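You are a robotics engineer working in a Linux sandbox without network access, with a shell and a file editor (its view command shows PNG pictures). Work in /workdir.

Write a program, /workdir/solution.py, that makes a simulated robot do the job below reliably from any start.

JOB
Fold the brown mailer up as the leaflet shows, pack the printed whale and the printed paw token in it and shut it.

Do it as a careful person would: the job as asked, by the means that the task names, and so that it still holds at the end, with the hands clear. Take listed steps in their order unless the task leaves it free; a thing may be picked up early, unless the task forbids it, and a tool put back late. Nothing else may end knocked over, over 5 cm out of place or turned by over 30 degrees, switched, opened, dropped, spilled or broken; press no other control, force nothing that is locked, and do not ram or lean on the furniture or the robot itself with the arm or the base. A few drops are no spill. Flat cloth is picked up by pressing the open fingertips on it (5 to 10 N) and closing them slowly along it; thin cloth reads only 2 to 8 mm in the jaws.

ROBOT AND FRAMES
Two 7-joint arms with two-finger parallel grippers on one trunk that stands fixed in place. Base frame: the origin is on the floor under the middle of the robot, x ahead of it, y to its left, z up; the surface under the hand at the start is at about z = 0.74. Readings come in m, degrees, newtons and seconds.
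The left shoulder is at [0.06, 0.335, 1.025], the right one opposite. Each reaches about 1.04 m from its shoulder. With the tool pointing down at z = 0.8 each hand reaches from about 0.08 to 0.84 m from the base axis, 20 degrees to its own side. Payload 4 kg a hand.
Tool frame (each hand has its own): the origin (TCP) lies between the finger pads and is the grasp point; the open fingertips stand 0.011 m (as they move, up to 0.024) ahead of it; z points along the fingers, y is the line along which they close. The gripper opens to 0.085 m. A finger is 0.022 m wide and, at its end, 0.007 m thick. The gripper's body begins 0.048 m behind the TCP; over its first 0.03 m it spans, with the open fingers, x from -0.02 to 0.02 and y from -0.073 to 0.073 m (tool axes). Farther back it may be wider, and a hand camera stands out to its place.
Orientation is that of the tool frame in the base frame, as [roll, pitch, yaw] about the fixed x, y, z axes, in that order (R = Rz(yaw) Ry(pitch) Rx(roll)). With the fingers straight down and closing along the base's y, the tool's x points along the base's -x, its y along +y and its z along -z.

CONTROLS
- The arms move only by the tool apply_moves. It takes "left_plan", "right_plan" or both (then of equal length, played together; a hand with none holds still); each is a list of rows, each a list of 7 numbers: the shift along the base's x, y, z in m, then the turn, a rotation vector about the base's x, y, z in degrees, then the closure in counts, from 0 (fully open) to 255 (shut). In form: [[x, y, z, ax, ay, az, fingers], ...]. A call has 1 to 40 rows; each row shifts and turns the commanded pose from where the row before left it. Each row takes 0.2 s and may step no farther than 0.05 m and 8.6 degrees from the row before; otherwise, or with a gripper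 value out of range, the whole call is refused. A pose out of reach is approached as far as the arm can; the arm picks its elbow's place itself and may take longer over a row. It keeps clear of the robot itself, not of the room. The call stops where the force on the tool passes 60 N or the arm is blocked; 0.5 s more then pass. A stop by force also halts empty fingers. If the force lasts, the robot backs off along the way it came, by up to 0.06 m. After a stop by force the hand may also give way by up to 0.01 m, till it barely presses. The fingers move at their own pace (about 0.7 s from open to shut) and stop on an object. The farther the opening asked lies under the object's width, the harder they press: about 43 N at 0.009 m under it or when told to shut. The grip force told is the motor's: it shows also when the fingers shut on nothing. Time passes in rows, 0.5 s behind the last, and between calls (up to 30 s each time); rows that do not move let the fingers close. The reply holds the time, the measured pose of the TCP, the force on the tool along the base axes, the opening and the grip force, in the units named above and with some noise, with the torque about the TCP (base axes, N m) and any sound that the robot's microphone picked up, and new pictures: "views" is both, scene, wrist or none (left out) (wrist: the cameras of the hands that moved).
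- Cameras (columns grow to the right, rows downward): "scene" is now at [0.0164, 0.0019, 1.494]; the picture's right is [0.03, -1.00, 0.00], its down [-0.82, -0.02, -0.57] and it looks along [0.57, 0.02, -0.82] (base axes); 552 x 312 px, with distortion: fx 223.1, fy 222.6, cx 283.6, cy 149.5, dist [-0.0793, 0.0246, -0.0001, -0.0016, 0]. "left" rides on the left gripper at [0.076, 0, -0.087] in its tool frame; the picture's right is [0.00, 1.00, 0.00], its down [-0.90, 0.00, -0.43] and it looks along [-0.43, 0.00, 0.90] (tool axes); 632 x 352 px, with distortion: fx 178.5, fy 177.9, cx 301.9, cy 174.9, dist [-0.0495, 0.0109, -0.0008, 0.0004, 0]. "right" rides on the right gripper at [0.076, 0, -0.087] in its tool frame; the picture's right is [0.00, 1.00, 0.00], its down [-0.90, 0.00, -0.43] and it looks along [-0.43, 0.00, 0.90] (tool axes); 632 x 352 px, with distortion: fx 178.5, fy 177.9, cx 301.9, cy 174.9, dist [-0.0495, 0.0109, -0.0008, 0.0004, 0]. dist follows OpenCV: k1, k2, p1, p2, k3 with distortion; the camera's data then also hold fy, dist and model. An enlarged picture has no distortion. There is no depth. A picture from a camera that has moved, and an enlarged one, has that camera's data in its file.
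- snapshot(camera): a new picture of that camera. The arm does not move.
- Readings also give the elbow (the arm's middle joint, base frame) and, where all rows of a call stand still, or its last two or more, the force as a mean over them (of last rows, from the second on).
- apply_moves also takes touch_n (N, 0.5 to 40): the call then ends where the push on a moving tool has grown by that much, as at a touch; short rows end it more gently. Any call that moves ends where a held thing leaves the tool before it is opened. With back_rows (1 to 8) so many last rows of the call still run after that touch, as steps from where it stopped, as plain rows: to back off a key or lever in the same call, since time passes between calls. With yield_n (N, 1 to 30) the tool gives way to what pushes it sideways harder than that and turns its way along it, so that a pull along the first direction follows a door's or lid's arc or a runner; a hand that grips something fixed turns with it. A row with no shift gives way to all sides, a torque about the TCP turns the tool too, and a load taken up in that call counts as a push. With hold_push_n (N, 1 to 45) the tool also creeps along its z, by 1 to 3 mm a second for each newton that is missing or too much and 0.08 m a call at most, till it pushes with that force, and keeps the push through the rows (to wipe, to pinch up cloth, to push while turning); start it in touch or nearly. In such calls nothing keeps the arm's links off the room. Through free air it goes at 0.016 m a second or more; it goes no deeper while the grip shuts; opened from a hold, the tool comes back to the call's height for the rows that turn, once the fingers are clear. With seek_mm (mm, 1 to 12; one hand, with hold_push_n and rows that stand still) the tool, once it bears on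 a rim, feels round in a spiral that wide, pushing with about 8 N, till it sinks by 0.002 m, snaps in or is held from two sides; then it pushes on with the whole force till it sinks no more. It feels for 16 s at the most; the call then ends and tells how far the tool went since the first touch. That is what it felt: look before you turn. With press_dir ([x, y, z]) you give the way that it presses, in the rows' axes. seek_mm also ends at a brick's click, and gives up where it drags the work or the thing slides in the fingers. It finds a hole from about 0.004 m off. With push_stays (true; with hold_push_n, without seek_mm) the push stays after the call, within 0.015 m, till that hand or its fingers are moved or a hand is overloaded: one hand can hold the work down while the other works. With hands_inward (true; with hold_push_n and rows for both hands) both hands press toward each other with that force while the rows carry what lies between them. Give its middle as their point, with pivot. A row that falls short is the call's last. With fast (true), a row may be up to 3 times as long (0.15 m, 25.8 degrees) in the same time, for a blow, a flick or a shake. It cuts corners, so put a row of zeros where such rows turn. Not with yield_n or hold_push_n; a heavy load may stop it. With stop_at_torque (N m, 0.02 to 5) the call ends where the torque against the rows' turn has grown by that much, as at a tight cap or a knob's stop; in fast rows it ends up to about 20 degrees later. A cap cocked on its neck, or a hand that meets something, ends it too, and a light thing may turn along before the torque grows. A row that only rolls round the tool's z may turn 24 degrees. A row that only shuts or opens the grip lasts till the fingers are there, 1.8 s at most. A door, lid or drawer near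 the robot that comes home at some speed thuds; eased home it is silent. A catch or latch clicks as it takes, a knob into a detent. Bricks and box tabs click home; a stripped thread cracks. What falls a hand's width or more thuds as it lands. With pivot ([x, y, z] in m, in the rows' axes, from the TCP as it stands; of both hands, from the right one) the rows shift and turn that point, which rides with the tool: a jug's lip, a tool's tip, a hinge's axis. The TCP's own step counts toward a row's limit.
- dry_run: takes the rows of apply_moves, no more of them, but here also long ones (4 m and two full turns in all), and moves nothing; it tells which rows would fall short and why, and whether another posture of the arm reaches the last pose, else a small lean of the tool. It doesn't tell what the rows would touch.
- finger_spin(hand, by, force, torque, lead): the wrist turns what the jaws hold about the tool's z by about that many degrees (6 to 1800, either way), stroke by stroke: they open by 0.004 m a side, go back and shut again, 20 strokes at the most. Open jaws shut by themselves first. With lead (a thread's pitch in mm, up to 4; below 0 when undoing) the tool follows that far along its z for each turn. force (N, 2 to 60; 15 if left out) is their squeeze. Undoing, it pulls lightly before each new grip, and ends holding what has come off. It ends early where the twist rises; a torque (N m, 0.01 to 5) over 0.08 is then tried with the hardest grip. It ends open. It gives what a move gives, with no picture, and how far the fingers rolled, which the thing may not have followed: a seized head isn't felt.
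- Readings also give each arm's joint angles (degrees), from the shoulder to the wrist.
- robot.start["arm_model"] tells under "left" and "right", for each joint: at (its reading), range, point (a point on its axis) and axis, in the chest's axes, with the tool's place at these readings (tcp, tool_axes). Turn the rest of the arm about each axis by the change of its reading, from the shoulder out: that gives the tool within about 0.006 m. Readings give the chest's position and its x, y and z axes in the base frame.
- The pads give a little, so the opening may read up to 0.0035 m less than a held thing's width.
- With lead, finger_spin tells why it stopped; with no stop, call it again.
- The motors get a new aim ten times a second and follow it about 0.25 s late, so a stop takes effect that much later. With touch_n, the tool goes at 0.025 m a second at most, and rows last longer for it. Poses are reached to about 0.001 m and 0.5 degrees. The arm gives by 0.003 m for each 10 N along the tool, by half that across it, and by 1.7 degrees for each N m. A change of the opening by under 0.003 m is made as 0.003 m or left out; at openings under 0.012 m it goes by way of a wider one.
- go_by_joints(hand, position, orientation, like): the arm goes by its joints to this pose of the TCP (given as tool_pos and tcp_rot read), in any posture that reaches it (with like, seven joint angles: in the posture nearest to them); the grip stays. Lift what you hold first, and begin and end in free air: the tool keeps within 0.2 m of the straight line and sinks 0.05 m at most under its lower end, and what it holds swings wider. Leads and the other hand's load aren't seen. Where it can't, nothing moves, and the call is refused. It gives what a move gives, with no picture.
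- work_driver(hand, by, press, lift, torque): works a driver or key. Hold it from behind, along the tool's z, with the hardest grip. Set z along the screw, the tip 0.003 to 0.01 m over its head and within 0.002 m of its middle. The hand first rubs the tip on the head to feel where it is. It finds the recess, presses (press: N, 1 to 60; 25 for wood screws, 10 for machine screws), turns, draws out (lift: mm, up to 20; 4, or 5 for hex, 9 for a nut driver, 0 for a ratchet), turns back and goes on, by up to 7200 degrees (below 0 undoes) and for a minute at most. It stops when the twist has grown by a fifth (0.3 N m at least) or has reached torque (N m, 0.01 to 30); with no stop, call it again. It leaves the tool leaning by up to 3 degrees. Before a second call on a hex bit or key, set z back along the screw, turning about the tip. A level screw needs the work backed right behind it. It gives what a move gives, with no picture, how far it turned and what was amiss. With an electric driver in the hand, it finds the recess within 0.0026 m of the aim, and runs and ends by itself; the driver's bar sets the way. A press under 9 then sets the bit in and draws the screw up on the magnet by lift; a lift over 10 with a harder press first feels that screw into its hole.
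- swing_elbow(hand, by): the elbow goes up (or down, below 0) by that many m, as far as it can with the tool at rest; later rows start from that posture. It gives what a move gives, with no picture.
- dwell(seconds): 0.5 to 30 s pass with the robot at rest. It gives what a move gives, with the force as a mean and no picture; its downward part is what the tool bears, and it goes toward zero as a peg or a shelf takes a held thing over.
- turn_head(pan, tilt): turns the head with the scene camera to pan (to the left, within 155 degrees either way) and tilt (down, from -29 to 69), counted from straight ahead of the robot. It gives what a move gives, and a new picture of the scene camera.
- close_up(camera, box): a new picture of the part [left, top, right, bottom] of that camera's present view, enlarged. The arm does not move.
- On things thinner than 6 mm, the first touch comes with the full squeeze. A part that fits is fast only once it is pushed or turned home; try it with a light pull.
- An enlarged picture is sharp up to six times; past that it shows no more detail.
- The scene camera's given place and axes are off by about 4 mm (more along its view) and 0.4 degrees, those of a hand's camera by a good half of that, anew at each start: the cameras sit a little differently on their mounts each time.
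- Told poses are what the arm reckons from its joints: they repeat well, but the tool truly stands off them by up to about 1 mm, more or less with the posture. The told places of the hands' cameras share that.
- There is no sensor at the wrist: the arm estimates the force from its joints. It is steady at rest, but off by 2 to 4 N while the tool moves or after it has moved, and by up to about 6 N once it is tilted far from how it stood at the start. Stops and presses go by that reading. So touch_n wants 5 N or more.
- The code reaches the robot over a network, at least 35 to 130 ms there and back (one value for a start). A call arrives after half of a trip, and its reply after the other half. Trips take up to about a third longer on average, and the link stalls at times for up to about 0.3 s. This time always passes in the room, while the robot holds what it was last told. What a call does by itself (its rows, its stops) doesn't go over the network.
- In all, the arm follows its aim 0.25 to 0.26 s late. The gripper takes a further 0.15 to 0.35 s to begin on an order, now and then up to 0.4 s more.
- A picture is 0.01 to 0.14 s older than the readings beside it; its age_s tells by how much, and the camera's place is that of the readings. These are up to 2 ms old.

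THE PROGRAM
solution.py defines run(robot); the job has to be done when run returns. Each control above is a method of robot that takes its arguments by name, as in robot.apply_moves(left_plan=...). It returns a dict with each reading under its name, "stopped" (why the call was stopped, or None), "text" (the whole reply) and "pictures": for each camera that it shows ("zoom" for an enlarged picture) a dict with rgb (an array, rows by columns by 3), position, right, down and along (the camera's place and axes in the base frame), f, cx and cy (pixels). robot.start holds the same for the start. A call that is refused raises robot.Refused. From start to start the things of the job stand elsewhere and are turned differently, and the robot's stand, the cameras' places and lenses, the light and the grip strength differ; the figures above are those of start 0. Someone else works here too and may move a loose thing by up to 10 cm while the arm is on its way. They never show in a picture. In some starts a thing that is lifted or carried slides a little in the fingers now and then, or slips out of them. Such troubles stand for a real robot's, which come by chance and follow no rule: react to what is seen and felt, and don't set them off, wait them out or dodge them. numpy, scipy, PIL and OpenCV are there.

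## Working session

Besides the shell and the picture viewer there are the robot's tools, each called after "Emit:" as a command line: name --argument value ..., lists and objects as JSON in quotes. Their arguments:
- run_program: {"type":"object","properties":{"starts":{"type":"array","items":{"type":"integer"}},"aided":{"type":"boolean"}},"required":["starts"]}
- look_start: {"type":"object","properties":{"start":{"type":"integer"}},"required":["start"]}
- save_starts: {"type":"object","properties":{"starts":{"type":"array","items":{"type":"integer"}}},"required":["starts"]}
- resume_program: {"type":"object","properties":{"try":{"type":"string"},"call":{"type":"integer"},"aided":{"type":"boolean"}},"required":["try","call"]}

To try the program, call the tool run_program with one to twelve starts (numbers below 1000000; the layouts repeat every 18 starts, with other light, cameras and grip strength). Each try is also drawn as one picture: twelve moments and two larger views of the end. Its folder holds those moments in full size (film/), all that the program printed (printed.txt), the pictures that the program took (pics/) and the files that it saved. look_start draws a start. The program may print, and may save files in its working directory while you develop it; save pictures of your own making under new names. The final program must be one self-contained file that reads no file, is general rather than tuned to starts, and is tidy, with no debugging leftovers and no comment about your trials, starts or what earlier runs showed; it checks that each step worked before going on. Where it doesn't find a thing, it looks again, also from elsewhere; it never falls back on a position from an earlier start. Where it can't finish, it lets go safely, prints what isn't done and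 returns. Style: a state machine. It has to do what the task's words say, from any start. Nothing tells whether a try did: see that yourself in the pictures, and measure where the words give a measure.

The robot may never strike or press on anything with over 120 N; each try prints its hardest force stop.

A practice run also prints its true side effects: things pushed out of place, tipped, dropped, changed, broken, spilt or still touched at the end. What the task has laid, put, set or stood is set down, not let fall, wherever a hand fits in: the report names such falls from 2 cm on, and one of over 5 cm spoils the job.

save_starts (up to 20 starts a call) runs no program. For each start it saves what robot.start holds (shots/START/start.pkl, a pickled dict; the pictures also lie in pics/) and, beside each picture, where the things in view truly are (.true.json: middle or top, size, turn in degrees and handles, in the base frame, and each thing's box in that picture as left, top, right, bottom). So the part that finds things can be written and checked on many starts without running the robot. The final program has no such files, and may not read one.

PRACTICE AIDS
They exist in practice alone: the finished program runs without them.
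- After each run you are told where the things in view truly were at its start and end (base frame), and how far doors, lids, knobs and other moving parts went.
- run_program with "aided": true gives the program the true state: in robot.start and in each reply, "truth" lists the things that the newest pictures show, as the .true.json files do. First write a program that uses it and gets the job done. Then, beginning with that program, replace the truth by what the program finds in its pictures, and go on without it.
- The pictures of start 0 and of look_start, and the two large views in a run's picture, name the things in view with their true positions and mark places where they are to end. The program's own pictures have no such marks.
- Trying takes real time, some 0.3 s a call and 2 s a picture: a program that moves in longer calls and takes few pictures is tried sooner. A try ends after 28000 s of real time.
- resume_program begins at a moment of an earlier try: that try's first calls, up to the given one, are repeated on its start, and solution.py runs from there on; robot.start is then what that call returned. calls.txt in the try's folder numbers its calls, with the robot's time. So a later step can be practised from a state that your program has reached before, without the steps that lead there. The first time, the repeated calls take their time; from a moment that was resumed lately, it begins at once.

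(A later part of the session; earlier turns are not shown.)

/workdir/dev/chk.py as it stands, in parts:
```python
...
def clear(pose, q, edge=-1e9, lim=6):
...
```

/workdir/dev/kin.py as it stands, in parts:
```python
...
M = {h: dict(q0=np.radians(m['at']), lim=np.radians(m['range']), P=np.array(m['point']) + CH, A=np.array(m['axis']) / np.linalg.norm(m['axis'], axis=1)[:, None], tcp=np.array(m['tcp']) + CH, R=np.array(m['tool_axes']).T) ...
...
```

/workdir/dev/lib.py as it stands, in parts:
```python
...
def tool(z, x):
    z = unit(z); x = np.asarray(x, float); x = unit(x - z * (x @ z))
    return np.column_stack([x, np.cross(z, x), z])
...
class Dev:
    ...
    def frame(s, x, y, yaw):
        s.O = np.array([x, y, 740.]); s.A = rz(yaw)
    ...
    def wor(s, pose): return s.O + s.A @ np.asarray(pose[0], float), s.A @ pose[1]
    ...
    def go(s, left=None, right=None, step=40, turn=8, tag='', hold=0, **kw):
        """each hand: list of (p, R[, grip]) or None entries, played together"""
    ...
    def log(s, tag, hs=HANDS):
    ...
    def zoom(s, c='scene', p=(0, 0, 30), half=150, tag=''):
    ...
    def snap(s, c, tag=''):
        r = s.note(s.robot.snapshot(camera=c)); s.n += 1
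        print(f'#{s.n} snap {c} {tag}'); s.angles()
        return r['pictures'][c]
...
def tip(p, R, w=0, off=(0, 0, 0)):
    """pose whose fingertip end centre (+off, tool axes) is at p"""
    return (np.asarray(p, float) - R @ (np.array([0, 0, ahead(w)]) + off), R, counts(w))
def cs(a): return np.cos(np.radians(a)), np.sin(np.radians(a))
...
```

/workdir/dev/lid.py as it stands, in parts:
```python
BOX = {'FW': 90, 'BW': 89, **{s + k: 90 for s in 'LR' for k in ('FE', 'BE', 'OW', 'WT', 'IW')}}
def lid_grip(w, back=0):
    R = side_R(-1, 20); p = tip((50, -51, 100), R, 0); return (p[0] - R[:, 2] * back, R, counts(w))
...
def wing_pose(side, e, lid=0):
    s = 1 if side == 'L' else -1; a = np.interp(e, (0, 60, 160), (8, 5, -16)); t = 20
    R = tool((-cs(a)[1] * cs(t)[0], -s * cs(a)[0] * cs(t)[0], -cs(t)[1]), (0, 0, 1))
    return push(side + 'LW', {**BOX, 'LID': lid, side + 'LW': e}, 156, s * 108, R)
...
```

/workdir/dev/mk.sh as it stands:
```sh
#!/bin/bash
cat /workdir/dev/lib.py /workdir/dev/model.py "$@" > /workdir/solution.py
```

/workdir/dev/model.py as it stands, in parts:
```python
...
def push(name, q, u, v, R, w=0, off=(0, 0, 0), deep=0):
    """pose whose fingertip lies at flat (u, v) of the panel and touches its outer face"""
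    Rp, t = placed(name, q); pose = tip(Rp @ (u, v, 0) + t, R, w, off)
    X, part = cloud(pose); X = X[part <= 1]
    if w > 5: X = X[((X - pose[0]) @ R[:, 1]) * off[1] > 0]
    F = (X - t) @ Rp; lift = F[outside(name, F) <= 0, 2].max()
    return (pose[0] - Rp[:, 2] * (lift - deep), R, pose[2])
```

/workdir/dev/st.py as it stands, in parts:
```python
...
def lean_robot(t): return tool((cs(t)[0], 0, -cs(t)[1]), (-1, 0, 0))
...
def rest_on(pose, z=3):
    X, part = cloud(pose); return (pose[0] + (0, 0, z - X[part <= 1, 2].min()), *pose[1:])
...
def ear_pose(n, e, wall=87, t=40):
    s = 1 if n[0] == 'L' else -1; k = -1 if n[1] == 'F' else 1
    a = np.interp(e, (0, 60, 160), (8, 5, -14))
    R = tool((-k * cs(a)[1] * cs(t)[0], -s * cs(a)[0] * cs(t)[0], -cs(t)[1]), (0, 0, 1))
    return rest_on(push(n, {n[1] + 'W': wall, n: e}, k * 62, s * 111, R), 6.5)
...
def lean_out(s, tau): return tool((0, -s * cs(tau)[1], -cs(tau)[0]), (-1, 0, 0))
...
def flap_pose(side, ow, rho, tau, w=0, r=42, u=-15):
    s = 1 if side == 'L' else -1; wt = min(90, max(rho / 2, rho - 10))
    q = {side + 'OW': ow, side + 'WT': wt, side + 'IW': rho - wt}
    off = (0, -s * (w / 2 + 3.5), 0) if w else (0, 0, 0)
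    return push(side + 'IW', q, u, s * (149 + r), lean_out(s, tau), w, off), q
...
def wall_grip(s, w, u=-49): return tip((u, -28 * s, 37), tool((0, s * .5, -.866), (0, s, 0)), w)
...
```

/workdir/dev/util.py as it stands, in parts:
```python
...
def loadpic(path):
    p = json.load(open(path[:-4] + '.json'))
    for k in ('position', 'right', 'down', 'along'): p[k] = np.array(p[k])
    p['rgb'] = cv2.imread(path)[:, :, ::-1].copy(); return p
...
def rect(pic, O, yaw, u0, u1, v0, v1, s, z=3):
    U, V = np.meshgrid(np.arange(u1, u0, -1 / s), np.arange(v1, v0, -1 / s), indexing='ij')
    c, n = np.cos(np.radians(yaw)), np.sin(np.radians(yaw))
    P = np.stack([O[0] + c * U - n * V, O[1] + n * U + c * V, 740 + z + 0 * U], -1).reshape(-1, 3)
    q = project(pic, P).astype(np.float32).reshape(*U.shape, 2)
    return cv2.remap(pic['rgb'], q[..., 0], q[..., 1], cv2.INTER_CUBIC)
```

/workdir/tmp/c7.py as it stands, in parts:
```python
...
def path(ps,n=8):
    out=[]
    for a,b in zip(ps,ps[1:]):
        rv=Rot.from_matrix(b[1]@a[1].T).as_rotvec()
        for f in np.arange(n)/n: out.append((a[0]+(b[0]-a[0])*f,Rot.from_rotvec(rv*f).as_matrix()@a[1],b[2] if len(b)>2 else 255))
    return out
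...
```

Emit:
resume_program --try "033_start0" --call 177 --aided true

```text
start 0: the program ran to its end; ended at 365 s after 6 calls; force stops 0; side effects: none; picture: runs/038_start0/film.png
truly, at the start (base frame, m): brown mailer middle [0.54, -0.032, 0.741], turned -79.0 degrees; printed whale middle [0.546, 0.302, 0.748], turned 154.0 degrees; brown mailer inside top [0.544, -0.031, 0.743], turned -79.0 degrees; printed paw token middle [0.565, -0.351, 0.748], turned -108.0 degrees; brown mailer left inner wall middle [0.506, 0.142, 0.741], turned to -0.0 degrees (shut 90.0, open 0.0); brown mailer right front ear middle [0.484, -0.146, 0.741], turned to -0.0 degrees (shut 90.0, open 0.0); brown mailer right inner wall middle [0.575, -0.206, 0.741], turned to -0.0 degrees (shut 90.0, open 0.0); brown mailer right wall top middle [0.569, -0.175, 0.741], turned to -0.0 degrees (shut 90.0, open 0.0); brown mailer left wall top middle [0.512, 0.111, 0.741], turned to -0.0 degrees (shut 90.0, open 0.0); brown mailer left front ear middle [0.445, 0.052, 0.741], turned to -0.0 degrees (shut 90.0, open 0.0); brown mailer right outer wall middle [0.562, -0.143, 0.741], turned to -0.0 degrees (shut 90.0, open 0.0); brown mailer left outer wall middle [0.518, 0.079, 0.741], turned to -0.0 degrees (shut 90.0, open 0.0); brown mailer left back ear middle [0.596, 0.082, 0.741], turned to 0.0 degrees (shut 90.0, open 0.0); brown mailer right back ear middle [0.635, -0.116, 0.741], turned to 0.0 degrees (shut 90.0, open 0.0); brown mailer front wall middle [0.464, -0.047, 0.741], turned to 0.0 degrees (shut 90.0, open 0.0); shipping box middle [0.688, -0.338, 0.77], turned 87.0 degrees
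truly, at the end (base frame, m): brown mailer middle [0.474, -0.023, 0.741], turned -89.0 degrees; printed whale middle [0.546, 0.302, 0.748], turned 154.0 degrees; brown mailer inside top [0.478, -0.022, 0.743], turned -89.0 degrees; printed paw token middle [0.554, -0.262, 0.748], turned -110.0 degrees; shipping box middle [0.688, -0.338, 0.77], turned 87.0 degrees; brown mailer left lid wing middle [0.524, 0.072, 0.848], turned to 0.1 degrees (shut 90.0, open 0.0); brown mailer right lid wing middle [0.527, -0.115, 0.848], turned to -0.0 degrees (shut 90.0, open 0.0); brown mailer left outer wall middle [0.473, 0.061, 0.771], turned to 89.5 degrees (shut 90.0, open 0.0); brown mailer left wall top middle [0.473, 0.058, 0.8], turned to 94.1 degrees (shut 90.0, open 0.0); brown mailer left inner wall middle [0.473, 0.054, 0.771], turned to 85.2 degrees (shut 90.0, open 0.0); brown mailer right outer wall middle [0.475, -0.106, 0.771], turned to 89.5 degrees (shut 90.0, open 0.0); brown mailer right wall top middle [0.475, -0.103, 0.8], turned to 93.7 degrees (shut 90.0, open 0.0); brown mailer right inner wall middle [0.475, -0.099, 0.771], turned to 85.6 degrees (shut 90.0, open 0.0); brown mailer back wall middle [0.523, -0.022, 0.771], turned to 89.3 degrees (shut 90.0, open 0.0); brown mailer lid middle [0.526, -0.022, 0.848], turned to -1.3 degrees (shut 90.0, open 0.0); brown mailer tuck flap middle [0.528, -0.022, 0.921], turned to 1.4 degrees (shut 90.0, open 0.0)
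truly, parts that move: brown mailer left inner wall turns from 90 (shut) to 0 (open) degrees: -0 at the start, -0 to 85.2 on the way, 85.2 at the end; brown mailer right front ear turns from 90 (shut) to 0 (open) degrees: -0 at the start, -0 to -0 on the way, -0 at the end; brown mailer right inner wall turns from 90 (shut) to 0 (open) degrees: -0 at the start, -0 to 85.6 on the way, 85.6 at the end; brown mailer right wall top turns from 90 (shut) to 0 (open) degrees: -0 at the start, -0 to 93.7 on the way, 93.7 at the end; brown mailer left wall top turns from 90 (shut) to 0 (open) degrees: -0 at the start, -0 to 94.1 on the way, 94.1 at the end; brown mailer left front ear turns from 90 (shut) to 0 (open) degrees: -0 at the start, -0 to -0 on the way, -0 at the end; brown mailer right outer wall turns from 90 (shut) to 0 (open) degrees: -0 at the start, -0 to 89.5 on the way, 89.5 at the end; brown mailer left outer wall turns from 90 (shut) to 0 (open) degrees: -0 at the start, -0 to 89.5 on the way, 89.5 at the end
#2 zoom left   > BW=89.3 LBE=89.4 LIW=85.2 LOW=89.5 LWT=94.1 RBE=89.4 RIW=85.6 ROW=89.5 RWT=93.7 | M [474. -23.   1.] yaw 1.0 tilt 0
#3 zoom right   > BW=89.3 LBE=89.4 LIW=85.2 LOW=89.5 LWT=94.1 RBE=89.4 RIW=85.6 ROW=89.5 RWT=93.7 | M [474. -23.   1.] yaw 1.0 tilt 0
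{'name': 'printed whale', 'centre': [0.546, 0.302, 0.748], 'size': [0.078, 0.035, 0.016], 'yaw': 154.0, 'tilt': 0, 'foot_top_z': [0.74, 0.756], 't': 4} {'name': 'printed paw token', 'centre': [0.554, -0.262, 0.748], 'size': [0.046, 0.046, 0.016], 'yaw': -110.0, 'tilt': 0, 'foot_top_z': [0.74, 0.756], 't': 4}
#5 zoom left   > BW=89.3 FW=90.0 LOW=89.5 LWT=94.1 LID=-1.3 RIW=85.6 ROW=89.5 RWT=93.7 TF=1.4 | M [474. -23.   1.] yaw 1.0 tilt 0
#6 zoom right   > BW=89.3 FW=90.0 LOW=89.5 LWT=94.1 LID=-1.3 RIW=85.6 ROW=89.5 RWT=93.7 TF=1.4 | M [474. -23.   1.] yaw 1.0 tilt 0
{'position': array([ 0.5, -0.4,  0.9]), 'right': array([-0.,  1.,  0.]), 'down': array([0.9, 0. , 0.4]), 'along': array([ 0.4,  0. , -0.9]), 'f': 620.1, 'cx': 314.0, 'cy': 123.2, 'age_s': 0.033}
3.47 times; it has an f, cx and cy of its own
```

```bash
cd /workdir; python3 dev/sheet.py last 2 1.1 -6
```

```text
/workdir/runs/038_start0 6
```

View /workdir/tmp/sheet.png

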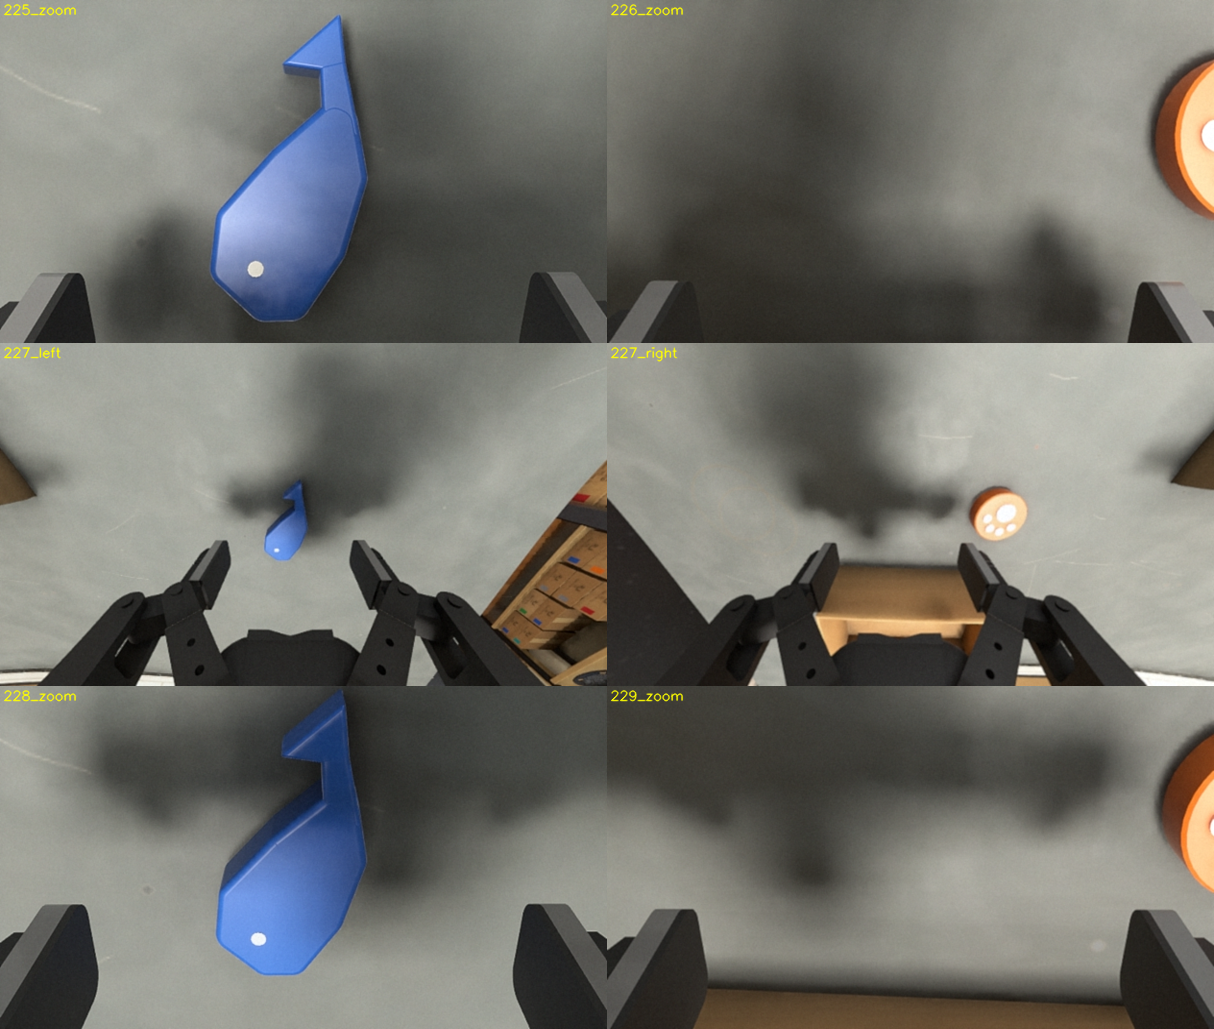

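```bash
cd /workdir; cat > tmp/c12.py <<'E'
import sys; sys.path.insert(0,'/workdir/dev'); import util,cv2,numpy as np
pic=util.loadpic('/workdir/runs/038_start0/pics/225_zoom.png')
im=util.rect(pic,(546,302),154,-50,50,-30,30,8,z=16)
hsv=cv2.cvtColor(im,cv2.COLOR_RGB2HSV); f=im.astype(float)
m=((f[...,2]-f[...,0])>25).astype(np.uint8); m=cv2.morphologyEx(m,cv2.MORPH_CLOSE,np.ones((5,5)))
c=max(cv2.findContours(m,cv2.RETR_EXTERNAL,cv2.CHAIN_APPROX_NONE)[0],key=len)
p=cv2.approxPolyDP(c,5,True)[:,0]
print([(round(50-y/8,1),round(30-x/8,1)) for x,y in p]); M=cv2.moments(c); print('centroid',50-M['m01']/M['m00']/8,30-M['m10']/M['m00']/8, M['m00']/64)
cv2.polylines(im,[p],True,(255,0,0)); cv2.imwrite('/workdir/tmp/a.png',cv2.resize(np.rot90(im[:,:,::-1],-1),None,fx=.6,fy=.6))
E
python3 tmp/c12.py
```

```text
[(np.float64(38.6), np.float64(10.0)), (np.float64(21.4), np.float64(17.5)), (np.float64(20.0), np.float64(15.8)), (np.float64(23.0), np.float64(8.4)), (np.float64(15.4), np.float64(4.2)), (np.float64(1.1), np.float64(10.5)), (np.float64(-20.1), np.float64(16.1)), (np.float64(-34.1), np.float64(10.6)), (np.float64(-38.8), np.float64(-5.4)), (np.float64(-34.6), np.float64(-13.5)), (np.float64(-30.9), np.float64(-15.2)), (np.float64(-14.6), np.float64(-17.6)), (np.float64(3.9), np.float64(-14.8))]
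centroid -7.295586457557775 -0.4018122903507262 1626.4453125
```

View /workdir/tmp/a.png

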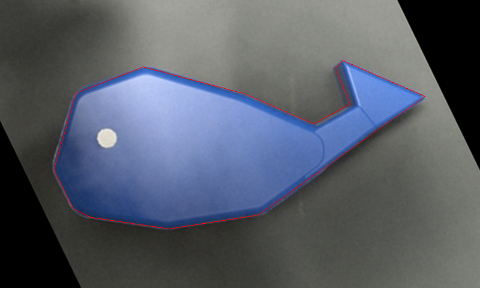

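```bash
cd /workdir; cat > tmp/c13.py <<'E'
exec(open('/workdir/dev/chk.py').read()); exec(open('/workdir/dev/st.py').read()); exec(open('/workdir/dev/lid.py').read())
def marg(h,p,O):
    P,R=(np.array([O[0],O[1],740])+p[0])/1000,p[1]; best=None
    for j7 in (-100,20,140):
        s=kin.M[h]['q0'].copy(); s[6]=np.radians(j7); c,e=kin.ik(h,P,R,s,60)
        lim=kin.M[h]['lim']; m=np.degrees(np.minimum(c-lim[:,0],lim[:,1]-c))[:6]; sc=m.min()-e*5
        if best is None or sc>best[0]: best=sc,m.argmin()+1
    return f'{best[0]:4.0f}/{best[1]}'
RB = tool((-.15, -cs(32)[0], -cs(32)[1]), (0, 0, 1)); RC = tool((-.35, -.55, -.76), (0, -1, 1))
edge=[('seesaw','right',rest_on(tip((-88,-20,0),lean_robot(45),60))),('tuck','left',rest_on(tip((226,110,0),RB))),('t100','left',push('TF',{'BW':100},226,50,RB)),('t120','left',push('TF',{'BW':120},215,45,RB)),('bw148','left',push('BW',{'BW':148},94,20,RC)),
 ('fw0','left',tip((-135,25,0),lean_robot(55))),('flaphold','right',tip((0,-165,0),tool((0,cs(65)[0],-cs(65)[1]),(0,1,0)),70))]
print('       ',*[f'{n:>6}' for n,_,_ in edge])
for x in (372,430,490):
  for y in (-60,0,50): print(x,f'{y:4d}',*[marg(h,p,(x,y)) for n,h,p in edge])
out=np.array((0,35,15))
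ov=lambda p,d:(p[0]+d,p[1])
bench=[('BE0','left',ov(ear_pose('LBE',-25),out)),('BE168','left',ear_pose('LBE',168)),('FE0','left',ov(ear_pose('LFE',-25),out)),('FE168','left',ear_pose('LFE',168)),('under','left',tip((-30,223,8),lean_out(1,58))),('ow90','left',flap_pose('L',90,50,45,0)[0]),('grip','left',wall_grip(-1,60)),('wing0','left',ov(wing_pose('L',-25),(-20,65,60))),('wing168','left',wing_pose('L',168)),('lidgr','right',lid_grip(50,130))]
print('       ',*[f'{n:>6}' for n,_,_ in bench])
for x in (390,430,470):
  for y in (-100,0,100): print(x,f'{y:4d}',*[marg(h,p,(x,y)) for n,h,p in bench])
E
time python3 tmp/c13.py
```

```text
        seesaw   tuck   t100   t120  bw148    fw0 flaphold
372  -60    3/4   47/2   30/4   20/4   47/4   23/4   14/4
372    0   14/4   47/2   29/4   19/4   43/4   12/4   14/4
372   50   23/4   46/2   30/4   20/4   40/4    3/4   16/4
430  -60    4/4   44/2   42/4   31/4   59/4   24/4   25/4
430    0   14/4   44/2   41/4   30/4   55/4   13/4   25/4
430   50   23/4   43/2   41/4   30/4   53/4    4/4   26/4
490  -60    7/4   26/4   54/4   43/4   60/6   26/4   37/4
490    0   17/4   25/4   53/4   42/4   59/6   15/4   37/4
490   50   26/4   20/4   54/4   42/4   58/6    7/4   38/4
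           BE0  BE168    FE0  FE168  under   ow90   grip  wing0 wing168  lidgr
390 -100   40/4   18/4 -146/4   28/4   16/4   21/4   24/4   38/4   12/4   42/4
390    0   41/4   13/4 -112/4   24/4   22/4   16/4   14/4   42/4    9/4   33/4
390  100   45/4   14/4    6/4   25/4   33/4   16/4    9/4   49/6   13/4   28/4
430 -100   48/4   24/4    5/4   35/4   23/4   28/4   30/4   46/4   18/4   49/2
430    0   49/4   20/4    5/4   31/4   28/4   23/4   21/4   50/4   16/4   40/4
430  100   53/4   21/4   12/4   32/4   39/4   23/4   16/4   46/6   20/4   35/4
470 -100   57/4   32/4   12/4   42/4   30/4   35/4   37/4   54/4   26/4   49/2
470    0   57/4   28/4   12/4   39/4   35/4   31/4   28/4   54/6   24/4   48/4
470  100   56/2   29/4   19/4   40/4   45/4   31/4   24/4   42/6   27/4   43/4
real	0m6.642s
user	0m6.679s
sys	0m0.076s
```

```bash
cd /workdir; cat > dev/e31.py <<'E'
def main(d):
    d.verbose=False
    for x in (372,400):
      for name,h,mk in (('seesaw','right',lambda t:rest_on(tip((-88,-10,0),lean_robot(t),60))),('fw','left',lambda t:tip((-135,15,0),lean_robot(t)))):
        for t in (45,55,62):
            d.frame(x,0,0); p,R=d.wor(mk(t)); c=d.cmd[h]
            row=[*map(float,(p-c[0])/1000),*map(float,Rot.from_matrix(R@c[1].T).as_rotvec(degrees=True)),0]
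            r=d.robot.dry_run(**{h+'_plan':[row]}); print(x,name,t,r['text'][:230].replace('\n',' / '))
    print({k:v for k,v in r.items() if k!='text'})
E
bash dev/mk.sh dev/st.py dev/lid.py dev/e31.py; cd dev; python3 -c "
import kin,numpy as np
np.set_printoptions(precision=3,suppress=True)
m=kin.M['left']; print(m['P'],m['tcp'],m['A'][6],kin.M['right']['A'][6])"
```

```text
[[0.06  0.33  0.896]
 [0.06  0.335 1.025]
 [0.126 0.341 1.225]
 [0.188 0.335 1.426]
 [0.351 0.208 1.395]
 [0.436 0.146 1.379]
 [0.436 0.146 1.212]] [0.436 0.146 1.07 ] [ 0.001  0.    -1.   ] [-0.    -0.001  1.   ]
```

Emit:
run_program --starts '[16]' --aided true

```text
start 16: the program ran to its end; ended at 1 s after 12 calls; force stops 0; side effects: none; picture: runs/039_start16/film.png
truly, at the start (base frame, m): brown mailer middle [0.476, 0.178, 0.741], turned -88.0 degrees; printed whale middle [0.563, 0.398, 0.748], turned -44.0 degrees; brown mailer inside top [0.48, 0.178, 0.743], turned -88.0 degrees; printed paw token middle [0.512, -0.196, 0.748], turned -78.0 degrees; brown mailer left inner wall middle [0.47, 0.356, 0.741], turned to -0.0 degrees (shut 90.0, open 0.0); brown mailer left wall top middle [0.471, 0.324, 0.741], turned to -0.0 degrees (shut 90.0, open 0.0); brown mailer left outer wall middle [0.472, 0.291, 0.741], turned to -0.0 degrees (shut 90.0, open 0.0); brown mailer left back ear middle [0.549, 0.282, 0.741], turned to 0.0 degrees (shut 90.0, open 0.0); brown mailer left front ear middle [0.396, 0.277, 0.741], turned to -0.0 degrees (shut 90.0, open 0.0); brown mailer left lid wing middle [0.628, 0.277, 0.741], turned to 0.0 degrees (shut 90.0, open 0.0); brown mailer right inner wall middle [0.482, 0.0, 0.741], turned to -0.0 degrees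 (shut 90.0, open 0.0); brown mailer right wall top middle [0.481, 0.032, 0.741], turned to -0.0 degrees (shut 90.0, open 0.0); brown mailer back wall middle [0.554, 0.181, 0.741], turned to -0.0 degrees (shut 90.0, open 0.0); brown mailer right outer wall middle [0.48, 0.065, 0.741], turned to -0.0 degrees (shut 90.0, open 0.0); brown mailer front wall middle [0.398, 0.176, 0.741], turned to 0.0 degrees (shut 90.0, open 0.0); brown mailer right front ear middle [0.402, 0.074, 0.741], turned to -0.0 degrees (shut 90.0, open 0.0)
truly, at the end (base frame, m): brown mailer middle [0.476, 0.178, 0.741], turned -88.0 degrees; printed whale middle [0.563, 0.398, 0.748], turned -44.0 degrees; brown mailer inside top [0.48, 0.178, 0.743], turned -88.0 degrees; printed paw token middle [0.512, -0.196, 0.748], turned -78.0 degrees; brown mailer left inner wall middle [0.47, 0.356, 0.741], turned to -0.0 degrees (shut 90.0, open 0.0); brown mailer left wall top middle [0.471, 0.324, 0.741], turned to -0.0 degrees (shut 90.0, open 0.0); brown mailer left outer wall middle [0.472, 0.291, 0.741], turned to -0.0 degrees (shut 90.0, open 0.0); brown mailer left back ear middle [0.549, 0.282, 0.741], turned to 0.0 degrees (shut 90.0, open 0.0); brown mailer left front ear middle [0.396, 0.277, 0.741], turned to -0.0 degrees (shut 90.0, open 0.0); brown mailer left lid wing middle [0.628, 0.277, 0.741], turned to 0.0 degrees (shut 90.0, open 0.0); brown mailer right inner wall middle [0.482, 0.0, 0.741], turned to -0.0 degrees (shut 90.0, open 0.0); brown mailer right wall top middle [0.481, 0.032, 0.741], turned to -0.0 degrees (shut 90.0, open 0.0); brown mailer back wall middle [0.554, 0.181, 0.741], turned to -0.0 degrees (shut 90.0, open 0.0); brown mailer right outer wall middle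 [0.48, 0.065, 0.741], turned to -0.0 degrees (shut 90.0, open 0.0); brown mailer front wall middle [0.398, 0.176, 0.741], turned to 0.0 degrees (shut 90.0, open 0.0); brown mailer right front ear middle [0.402, 0.074, 0.741], turned to -0.0 degrees (shut 90.0, open 0.0)
truly, parts that move: brown mailer left inner wall turns from 90 (shut) to 0 (open) degrees: -0 at the start, -0 to -0 on the way, -0 at the end; brown mailer left wall top turns from 90 (shut) to 0 (open) degrees: -0 at the start, -0 to -0 on the way, -0 at the end; brown mailer left outer wall turns from 90 (shut) to 0 (open) degrees: -0 at the start, -0 to -0 on the way, -0 at the end; brown mailer left back ear turns from 90 (shut) to 0 (open) degrees: 0 at the start, 0 to 0 on the way, 0 at the end; brown mailer left front ear turns from 90 (shut) to 0 (open) degrees: -0 at the start, -0 to -0 on the way, -0 at the end; brown mailer left lid wing turns from 90 (shut) to 0 (open) degrees: 0 at the start, 0 to 0 on the way, 0 at the end; brown mailer right inner wall turns from 90 (shut) to 0 (open) degrees: -0 at the start, -0 to -0 on the way, -0 at the end; brown mailer right wall top turns from 90 (shut) to 0 (open) degrees: -0 at the start, -0 to -0 on the way, -0 at the end
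, {'name': 'brown mailer left inner wall', 'centre': [0.47, 0.356, 0.741], 'handles': [[0.469, 0.377, 0.741]], 'moves': 'turns', 'axis': [1.0, 0.03, 0.0], 'pivot': [0.471, 0.327, 0.741], 'now': -0.0, 'shut_open': [90.0, 0.0]}, {'name': 'brown mailer left wall top', 'centre': [0.471, 0.324, 0.741], 'moves': 'turns', 'axis': [1.0, 0.03, 0.0], 'pivot': [0.471, 0.32, 0.741], 'now': -0.0, 'shut_open': [90.0, 0.0]}, {'name': 'brown mailer left outer wall', 'centre': [0.472, 0.291, 0.741], 'moves': 'turns', 'axis': [1.0, 0.03, 0.0], 'pivot': [0.473, 0.261, 0.741], 'now': -0.0, 'shut_open': [90.0, 0.0]}, {'name': 'brown mailer left back ear', 'centre': [0.549, 0.282, 0.741], 'handles': [[0.545, 0.297, 0.741]], 'moves': 'turns', 'axis': [1.0, 0.03, 0.0], 'pivot': [0.552, 0.261, 0.741], 'now': 0.0, 'shut_open': [90.0, 0.0]}, {'name': 'brown mailer left front ear', 'centre': [0.396, 0.277, 0.741], 'handles': [[0.399, 0.293, 0.741]], 'moves': 'turns', 'axis': [1.0, 0.03, 0.0], 'pivot': [0.394, 0.255, 0.741], 'now': -0.0, 'shut_open': [90.0, 0.0]}, {'name': 'brown mailer left lid wing', 'centre': [0.628, 0.277, 0.741], 'handles': [[0.637, 0.297, 0.741]], 'moves': 'turns', 'axis': [1.0, 0.03, 0.0], 'pivot': [0.627, 0.255, 0.741], 'now': 0.0, 'shut_open': [90.0, 0.0]}, {'name': 'brown mailer right inner wall', 'centre': [0.482, 0.0, 0.741], 'handles': [[0.482, -0.021, 0.741]], 'moves': 'turns', 'axis': [-1.0, -0.03, 0.0], 'pivot': [0.481, 0.029, 0.741], 'now': -0.0, 'shut_open': [90.0, 0.0]}, {'name': 'brown mailer right wall top', 'centre': [0.481, 0.032, 0.741], 'moves': 'turns', 'axis': [-1.0, -0.03, 0.0], 'pivot': [0.481, 0.036, 0.741], 'now': -0.0, 'shut_open': [90.0, 0.0]}, {'name': 'brown mailer back wall', 'centre': [0.554, 0.181, 0.741], 'moves': 'turns', 'axis': [0.03, -1.0,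 0.0], 'pivot': [0.525, 0.18, 0.741], 'now': -0.0, 'shut_open': [90.0, 0.0]}, {'name': 'brown mailer right outer wall', 'centre': [0.48, 0.065, 0.741], 'moves': 'turns', 'axis': [-1.0, -0.03, 0.0], 'pivot': [0.479, 0.095, 0.741], 'now': -0.0, 'shut_open': [90.0, 0.0]}, {'name': 'brown mailer front wall', 'centre': [0.398, 0.176, 0.741], 'moves': 'turns', 'axis': [-0.03, 1.0, 0.0], 'pivot': [0.427, 0.176, 0.741], 'now': 0.0, 'shut_open': [90.0, 0.0]}, {'name': 'brown mailer right front ear', 'centre': [0.402, 0.074, 0.741], 'handles': [[0.406, 0.059, 0.741]], 'moves': 'turns', 'axis': [-1.0, -0.03, 0.0], 'pivot': [0.399, 0.096, 0.741], 'now': -0.0, 'shut_open': [90.0, 0.0]}], 'pictures': {}}
```

```bash
cd /workdir; head -12 runs/039_start16/printed.txt | cut -c1-260; tail -1 runs/039_start16/printed.txt | cut -c1-200; cat > tmp/c14.py <<'E'
import sys,pickle; sys.path.insert(0,'/workdir/dev'); import util,numpy as np,cv2
for k in range(18):
    pic=pickle.load(open(f'/workdir/shots/{k}/start.pkl','rb'))['pictures']['scene']
    im=util.rect(pic,(0,0),0,250,520,-450,450,1,z=0).astype(float)+2
    w=np.log(im[...,0]/im[...,2]); ref=np.median(w[:30]); t=(np.abs(w-ref)<.2)
    e=[520-np.max(np.nonzero(cv2.blur(t[:,c:c+30].mean(1),(1,1)).ravel()>.5)[0],initial=0) for c in range(0,900,100)]
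    print(k,e)
E
python3 tmp/c14.py
```

```text
372 seesaw 45 every row is in reach
372 seesaw 55 every row is in reach
372 seesaw 62 every row is in reach
372 fw 45 left hand would fall short: row 1 (row 1: joint 4, 7 at its end (1 is at the shoulder); short by 0.242 m and 20.0 degrees; no clear posture reaches the last pose from here; it does with the tool turned by [-11.0, 0.0, -11.0] degre
372 fw 55 left hand would fall short: row 1 (row 1: the arm would meet the robot's body; short by 0.092 m and 6.0 degrees; another posture of the arm reaches the last pose)
372 fw 62 left hand would fall short: row 1 (row 1: the arm would meet the robot's body; short by 0.102 m and 5.0 degrees; another posture of the arm reaches the last pose)
400 seesaw 45 every row is in reach
400 seesaw 55 every row is in reach
400 seesaw 62 every row is in reach
400 fw 45 left hand would fall short: row 1 (row 1: joint 4, 7 at its end (1 is at the shoulder); short by 0.212 m and 18.0 degrees; another posture of the arm reaches the last pose)
400 fw 55 left hand would fall short: row 1 (row 1: the arm would meet the robot's body; short by 0.07 m and 5.0 degrees; another posture of the arm reaches the last pose)
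400 fw 62 left hand would fall short: row 1 (row 1: the arm would meet the robot's body; short by 0.085 m and 5.0 degrees; another posture of the arm reaches the last pose)
{'stopped': None, 'left hand would fall short': "row 1 (row 1: the arm would meet the robot's body; short by 0.085 m and 5.0 degrees; another posture of the arm reaches the last pose)", 'truth': [{'na
0 [np.int64(386), np.int64(386), np.int64(386), np.int64(385), np.int64(385), np.int64(385), np.int64(385), np.int64(387), np.int64(386)]
1 [np.int64(387), np.int64(387), np.int64(391), np.int64(386), np.int64(385), np.int64(385), np.int64(384), np.int64(384), np.int64(259)]
2 [np.int64(387), np.int64(389), np.int64(386), np.int64(520), np.int64(520), np.int64(387), np.int64(387), np.int64(387), np.int64(387)]
3 [np.int64(312), np.int64(334), np.int64(337), np.int64(336), np.int64(335), np.int64(335), np.int64(335), np.int64(333), np.int64(340)]
4 [np.int64(381), np.int64(381), np.int64(384), np.int64(383), np.int64(383), np.int64(383), np.int64(383), np.int64(383), np.int64(350)]
5 [np.int64(437), np.int64(439), np.int64(439), np.int64(416), np.int64(439), np.int64(439), np.int64(439), np.int64(439), np.int64(440)]
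6 [np.int64(328), np.int64(331), np.int64(333), np.int64(331), np.int64(331), np.int64(328), np.int64(336), np.int64(330), np.int64(260)]
7 [np.int64(323), np.int64(325), np.int64(327), np.int64(326), np.int64(326), np.int64(327), np.int64(328), np.int64(330), np.int64(333)]
8 [np.int64(335), np.int64(337), np.int64(323), np.int64(321), np.int64(321), np.int64(337), np.int64(322), np.int64(340), np.int64(341)]
9 [np.int64(338), np.int64(338), np.int64(338), np.int64(337), np.int64(336), np.int64(336), np.int64(336), np.int64(336), np.int64(339)]
10 [np.int64(382), np.int64(383), np.int64(383), np.int64(382), np.int64(379), np.int64(383), np.int64(381), np.int64(383), np.int64(380)]
11 [np.int64(380), np.int64(379), np.int64(344), np.int64(344), np.int64(379), np.int64(378), np.int64(378), np.int64(379), np.int64(382)]
12 [np.int64(376), np.int64(294), np.int64(371), np.int64(400), np.int64(402), np.int64(405), np.int64(405), np.int64(406), np.int64(291)]
13 [np.int64(330), np.int64(324), np.int64(330), np.int64(321), np.int64(328), np.int64(328), np.int64(328), np.int64(325), np.int64(317)]
14 [np.int64(332), np.int64(333), np.int64(333), np.int64(332), np.int64(332), np.int64(331), np.int64(331), np.int64(331), np.int64(333)]
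15 [np.int64(295), np.int64(326), np.int64(320), np.int64(319), np.int64(321), np.int64(320), np.int64(320), np.int64(322), np.int64(251)]
16 [np.int64(323), np.int64(317), np.int64(319), np.int64(319), np.int64(319), np.int64(327), np.int64(323), np.int64(323), np.int64(325)]
17 [np.int64(377), np.int64(381), np.int64(383), np.int64(380), np.int64(345), np.int64(381), np.int64(383), np.int64(388), np.int64(384)]
```

```bash
cd /workdir; cat > dev/e31.py <<'E'
def main(d):
    d.verbose=False
    d.frame(372,0,0)
    d.go(left=((60,230,200),V,0),right=((60,-230,200),V,0))
    print(d.r['left_joint angles'],d.r['left_elbow'],d.r['right_joint angles'],d.r['right_elbow'])
    def dry(h,P):
        p,R=d.wor(P); c=d.cmd[h]
        row=[*map(float,(p-c[0])/1000),*map(float,Rot.from_matrix(R@c[1].T).as_rotvec(degrees=True)),0]
        return d.robot.dry_run(**{h+'_plan':[row]})['text'][:230].replace('\n',' / ').replace(' hand would fall short: row 1 (row 1:','')
    for h,s in (('left',1),('right',-1)):
      for v in (40,0,-40):
        print(h,v*s,dry(h,tip((-125,v*s,0),lean_robot(55))))
    d.go(left=[tip((-90,60,70),lean_robot(70)),tip((-125,15,10),lean_robot(55))],tag='fw')
    print(d.r['left_joint angles'],d.r['left_elbow'])
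    d.snap('scene')
    d.go(left=tip((-10,0,70),V,85)); d.zoom('left',(-57,0,0),60)
E
bash dev/mk.sh dev/st.py dev/lid.py dev/e31.py
```

```text
(no output)
```

Emit:
run_program --starts '[16]' --aided true

```text
start 16: the program ran to its end; ended at 9 s after 11 calls; force stops 0; side effects: none; picture: runs/040_start16/film.png
truly, at the start (base frame, m): brown mailer middle [0.476, 0.178, 0.741], turned -88.0 degrees; printed whale middle [0.563, 0.398, 0.748], turned -44.0 degrees; brown mailer inside top [0.48, 0.178, 0.743], turned -88.0 degrees; printed paw token middle [0.512, -0.196, 0.748], turned -78.0 degrees; brown mailer left inner wall middle [0.47, 0.356, 0.741], turned to -0.0 degrees (shut 90.0, open 0.0); brown mailer left wall top middle [0.471, 0.324, 0.741], turned to -0.0 degrees (shut 90.0, open 0.0); brown mailer left outer wall middle [0.472, 0.291, 0.741], turned to -0.0 degrees (shut 90.0, open 0.0); brown mailer left back ear middle [0.549, 0.282, 0.741], turned to 0.0 degrees (shut 90.0, open 0.0); brown mailer left front ear middle [0.396, 0.277, 0.741], turned to -0.0 degrees (shut 90.0, open 0.0); brown mailer left lid wing middle [0.628, 0.277, 0.741], turned to 0.0 degrees (shut 90.0, open 0.0); brown mailer right inner wall middle [0.482, 0.0, 0.741], turned to -0.0 degrees (shut 90.0, open 0.0); brown mailer right wall top middle [0.481, 0.032, 0.741], turned to -0.0 degrees (shut 90.0, open 0.0); brown mailer back wall middle [0.554, 0.181, 0.741], turned to -0.0 degrees (shut 90.0, open 0.0); brown mailer right outer wall middle [0.48, 0.065, 0.741], turned to -0.0 degrees (shut 90.0, open 0.0); brown mailer front wall middle [0.398, 0.176, 0.741], turned to 0.0 degrees (shut 90.0, open 0.0); brown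 mailer right front ear middle [0.402, 0.074, 0.741], turned to -0.0 degrees (shut 90.0, open 0.0)
truly, at the end (base frame, m): brown mailer middle [0.476, 0.178, 0.741], turned -88.0 degrees; printed whale middle [0.563, 0.398, 0.748], turned -44.0 degrees; brown mailer inside top [0.48, 0.178, 0.743], turned -88.0 degrees; printed paw token middle [0.512, -0.196, 0.748], turned -78.0 degrees; brown mailer right front ear middle [0.402, 0.074, 0.741], turned to -0.0 degrees (shut 90.0, open 0.0); brown mailer right inner wall middle [0.482, 0.0, 0.741], turned to -0.0 degrees (shut 90.0, open 0.0); brown mailer right wall top middle [0.481, 0.032, 0.741], turned to -0.0 degrees (shut 90.0, open 0.0); brown mailer right outer wall middle [0.48, 0.065, 0.741], turned to -0.0 degrees (shut 90.0, open 0.0); brown mailer front wall middle [0.398, 0.176, 0.741], turned to 0.0 degrees (shut 90.0, open 0.0); brown mailer right back ear middle [0.556, 0.079, 0.741], turned to 0.0 degrees (shut 90.0, open 0.0); brown mailer back wall middle [0.554, 0.181, 0.741], turned to -0.0 degrees (shut 90.0, open 0.0); brown mailer left front ear middle [0.396, 0.277, 0.741], turned to -0.0 degrees (shut 90.0, open 0.0); brown mailer right lid wing middle [0.634, 0.09, 0.741], turned to 0.0 degrees (shut 90.0, open 0.0); brown mailer left outer wall middle [0.472, 0.291, 0.741], turned to -0.0 degrees (shut 90.0, open 0.0); brown mailer lid middle [0.631, 0.183, 0.741], turned to -0.0 degrees (shut 90.0, open 0.0); brown mailer left back ear middle [0.549, 0.282, 0.741], turned to 0.0 degrees (shut 90.0, open 0.0)
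truly, parts that move: brown mailer left inner wall turns from 90 (shut) to 0 (open) degrees: -0 at the start, -0 to -0 on the way, -0 at the end; brown mailer left wall top turns from 90 (shut) to 0 (open) degrees: -0 at the start, -0 to -0 on the way, -0 at the end; brown mailer left outer wall turns from 90 (shut) to 0 (open) degrees: -0 at the start, -0 to -0 on the way, -0 at the end; brown mailer left back ear turns from 90 (shut) to 0 (open) degrees: 0 at the start, 0 to 0 on the way, 0 at the end; brown mailer left front ear turns from 90 (shut) to 0 (open) degrees: -0 at the start, -0 to -0 on the way, -0 at the end; brown mailer left lid wing turns from 90 (shut) to 0 (open) degrees: 0 at the start, 0 to 0 on the way, 0 at the end; brown mailer right inner wall turns from 90 (shut) to 0 (open) degrees: -0 at the start, -0 to -0 on the way, -0 at the end; brown mailer right wall top turns from 90 (shut) to 0 (open) degrees: -0 at the start, -0 to -0 on the way, -0 at the end
[50.5, 21.1, 47.3, 108.2, -18.0, 58.3, -175.6] [0.165, 0.2138, 1.416] [4.2, 18.1, -13.5, 106.7, 4.9, 55.8, 160.2] [0.1892, -0.3261, 1.4248]
left 40 left joint 7 at its end (1 is at the shoulder); short by 0.032 m and 3.0 degrees; another posture of the arm reaches the last pose)
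left 0 left the arm would meet the robot's body; short by 0.134 m and 13.0 degrees; another posture of the arm reaches the last pose)
left -40 left the arm would meet the robot's body; short by 0.15 m and 14.0 degrees; another posture of the arm reaches the last pose)
right -40 every row is in reach
right 0 every row is in reach
right 40 every row is in reach
#2 t8 fw | L [-77.2  82.2 106.4] e[0. 0. 0.] 0.0d F[ 0.9 -0.5 -0.4] w0.0 || left hand out of reach, approached as far as the arm can: row 7 (row 7: the arm would meet the robot's body; short by 0.033 m and 3.0 degrees)
[98.7, 99.3, 135.5, 134.4, -74.0, 114.5, -144.7] [0.0127, -0.0819, 0.9532]
#3 snap scene 
  >  | M [104. 178.   1.] yaw 2.0 tilt 0
#5 zoom left   >  | M [104. 178.   1.] yaw 2.0 tilt 0
```

```bash
cd /workdir; python3 dev/sheet.py last 2 1.2 -2
```

```text
/workdir/runs/040_start16 2
```

View /workdir/tmp/sheet.png

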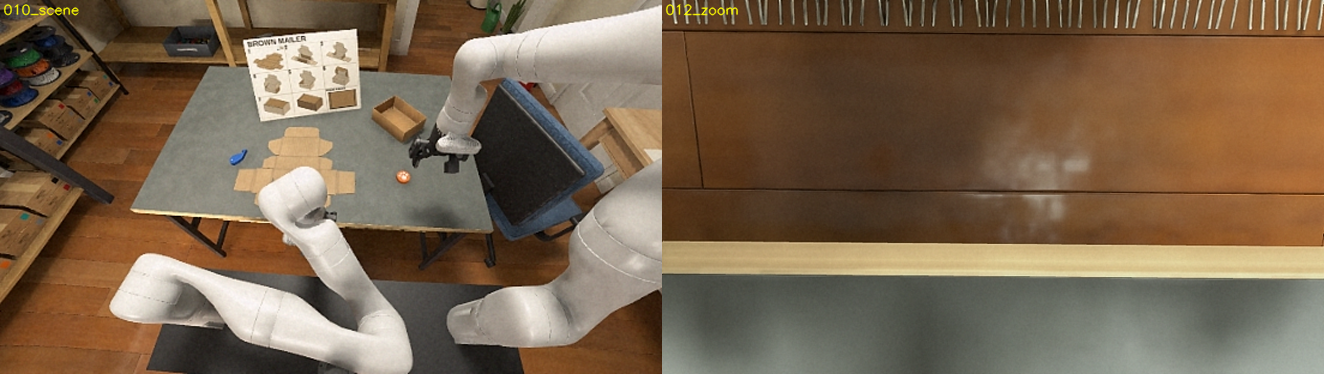

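```bash
cd /workdir; grep -ho "STOP [^>|]*" runs/*/printed.txt | sed 's/[0-9.]\+/N/g' | sort | uniq -c | sort -rn | head -8 | cut -c1-220; grep -ho "|| [^>]*" runs/*/printed.txt | sed 's/[0-9.]\+/N/g' | sort | uniq -c | sort -rn | head -8| cut -c1-220; grep -h "hold |" runs/027_start0/printed.txt runs/02[0-6]*/printed.txt | cut -c1-90 | head -5
python3 - <<'E'
import pickle
for k in range(18):
    S=pickle.load(open(f'/workdir/shots/{k}/start.pkl','rb')); print(k,[round(a) for a in S['left_joint angles']],[round(a) for a in S['right_joint angles']],S['pictures']['scene']['f'],S['pictures']['left']['f'], S['pictures']['scene']['rgb'].shape)
E
cat > tmp/c15.py <<'E'
exec(open('/workdir/dev/chk.py').read()); exec(open('/workdir/dev/st.py').read()); exec(open('/workdir/dev/lid.py').read())
for name,s,u,v,w in (('whale',1,-12,29,42),('token',-1,-5,-27,54)):
  for side in (6,10,14):
    R=tool((cs(8)[1],s*cs(side)[1],-1),(-1,0,0))
    out=[]
    for z in (9,30,50):
        P=tip((u,v,z),R,w); out.append(clear(P,BOX,lim=7))
    print(name,side,out)
E
python3 tmp/c15.py
```

```text
     10 STOP touch  
      5 STOP touch
      3 STOP stopped in row N (left hand): the held thing left the tool; the commanded pose is now the measured one  
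      2 STOP stopped in row N (right hand): the held thing left the tool; the commanded pose is now the measured one  
      2 STOP stopped in row N (right hand): the force on the tool passed its limit at N N (the readings are from after the stop); the commanded pose is now the me  
      1 STOP touch 
      1 STOP stopped in row N (right hand): the force on the tool changed by as much as was asked; the commanded pose now lies on the row's line, as far along as the tool got 
      1 STOP stopped in row N (left hand): the force on the tool passed its limit at N N (the readings are from after the stop); the commanded pose is now the mea 
     25 || stops so far: N, the hardest at N N  
      7 || right hand out of reach, approached as far as the arm can: row N (row N: joint N at its end (N is at the shoulder); short by N m and N degrees)  
      2 || left hand out of reach, approached as far as the arm can: row N (row N: joint N at its end (N is at the shoulder); short by N m and N degrees)  
      2 || heard: click  
      1 || stopped in row N (right hand): the force on the tool changed by as much as was asked; the commanded pose now lies on the row's line, as far along as the tool got
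      1 || stopped in row N (left hand): the force on the tool changed by as much as was asked; the commanded pose now lies on the row's line, as far along as the tool got
      1 || right hand out of reach, approached as far as the arm can: row N (row N: joint N at its end (N is at the shoulder); short by N m and N degrees)
      1 || left hand out of reach, approached as far as the arm can: row N (row N: the arm would meet the robot's body; short by N m and N degrees)
#11 t42 hold | R [-32.2 -19.5  22.9] e[0. 0. 0.] 0.0d F[-4.6 -1.6 34.4] w61.9  > BW=7.4 FW
#19 t59 hold | R [   0.6 -171.2   20.4] e[0. 0. 0.] 0.0d F[-4.1  0.2 34.4] w73.1  > BW=47.
#33 t104 hold | L [21.6 10.4 25. ] e[0. 0. 0.] 0.0d F[-7.5  9.2 35.4] w0.0  > BW=70.9 FW=-
#57 t160 hold | R [ -0.7 -23.1  24.5] e[0. 0. 0.] 0.0d F[-9.2 -4.  35. ] w42.1  > BW=70.7 
#73 t192 hold | L [ 0.7 23.7 25.2] e[0. 0. 0.] 0.0d F[-6.7  6.9 35.1] w42.5 || stops so fa
0 [1, 18, -35, 84, 10, 81, 144] [-26, 32, -68, 79, 30, 88, 141] 223.1 178.5 (312, 552, 3)
1 [3, 29, -28, 78, 14, 76, 149] [-48, 32, -86, 87, 32, 90, 143] 231.6 178.5 (312, 552, 3)
2 [-34, 35, -62, 91, 32, 74, 147] [0, 20, -38, 85, 12, 79, 142] 249.9 178.5 (312, 552, 3)
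3 [-5, 20, -44, 84, 14, 82, 141] [-34, 31, -73, 80, 29, 90, 143] 284.5 178.5 (312, 552, 3)
4 [-2, 32, -36, 81, 19, 73, 144] [-10, 33, -48, 83, 24, 75, 141] 233.0 178.5 (312, 552, 3)
5 [-24, 40, -73, 84, 38, 84, 131] [11, 22, -29, 78, 10, 83, 141] 246.8 178.5 (312, 552, 3)
6 [-11, 31, -44, 87, 22, 71, 145] [-25, 31, -64, 79, 28, 87, 142] 220.1 178.5 (312, 552, 3)
7 [-7, 30, -40, 83, 20, 74, 145] [-27, 32, -67, 81, 29, 86, 141] 216.3 178.5 (312, 552, 3)
8 [-12, 24, -36, 89, 14, 71, 154] [-23, 28, -53, 88, 22, 75, 148] 268.0 178.5 (312, 552, 3)
9 [14, 36, -27, 68, 16, 78, 141] [-47, 38, -88, 92, 38, 88, 137] 248.9 178.5 (312, 552, 3)
10 [-1, 30, -34, 80, 16, 75, 147] [-24, 32, -64, 80, 28, 85, 141] 224.6 178.5 (312, 552, 3)
11 [-6, 15, -37, 88, 9, 80, 149] [-26, 34, -56, 84, 28, 78, 148] 271.6 178.5 (312, 552, 3)
12 [-3, 11, -28, 89, 6, 81, 154] [-33, 26, 15, 88, -7, 68, -130] 256.6 178.5 (312, 552, 3)
13 [6, 34, -30, 77, 17, 74, 143] [-44, 34, -84, 87, 33, 89, 141] 265.6 178.5 (312, 552, 3)
14 [2, 24, -41, 82, 16, 80, 136] [-44, 32, -82, 85, 31, 90, 144] 281.8 178.5 (312, 552, 3)
15 [-2, 28, -29, 85, 14, 70, 151] [-14, 32, -50, 86, 25, 73, 141] 219.4 178.5 (312, 552, 3)
16 [18, 21, 38, 90, -13, 74, -159] [22, 23, -16, 74, 6, 84, 142] 213.8 178.5 (312, 552, 3)
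17 [-9, 27, -37, 86, 16, 73, 150] [-15, 31, -49, 86, 24, 73, 143] 262.6 178.5 (312, 552, 3)
whale 6 [{'base:pad': 2, 'LFE:link': 3, 'LOW:link': 5, 'LWT:link': 0, 'LIW:link': -1, 'table:pad': 5}, {}, {}]
whale 10 [{'base:pad': 0, 'LWT:link': 3, 'LIW:link': 2, 'table:pad': 3}, {}, {}]
whale 14 [{'base:pad': -1, 'LIW:link': 7, 'table:pad': 1}, {}, {}]
token 6 [{'base:pad': 1, 'RFE:link': 4, 'ROW:link': 1, 'RWT:link': -1, 'RIW:link': -1, 'table:pad': 4}, {}, {}]
token 10 [{'base:pad': -1, 'ROW:link': 5, 'RWT:link': 0, 'RIW:link': 1, 'table:pad': 2}, {}, {}]
token 14 [{'base:pad': -1, 'RWT:link': 4, 'RIW:link': 4, 'table:pad': 0}, {}, {}]
```

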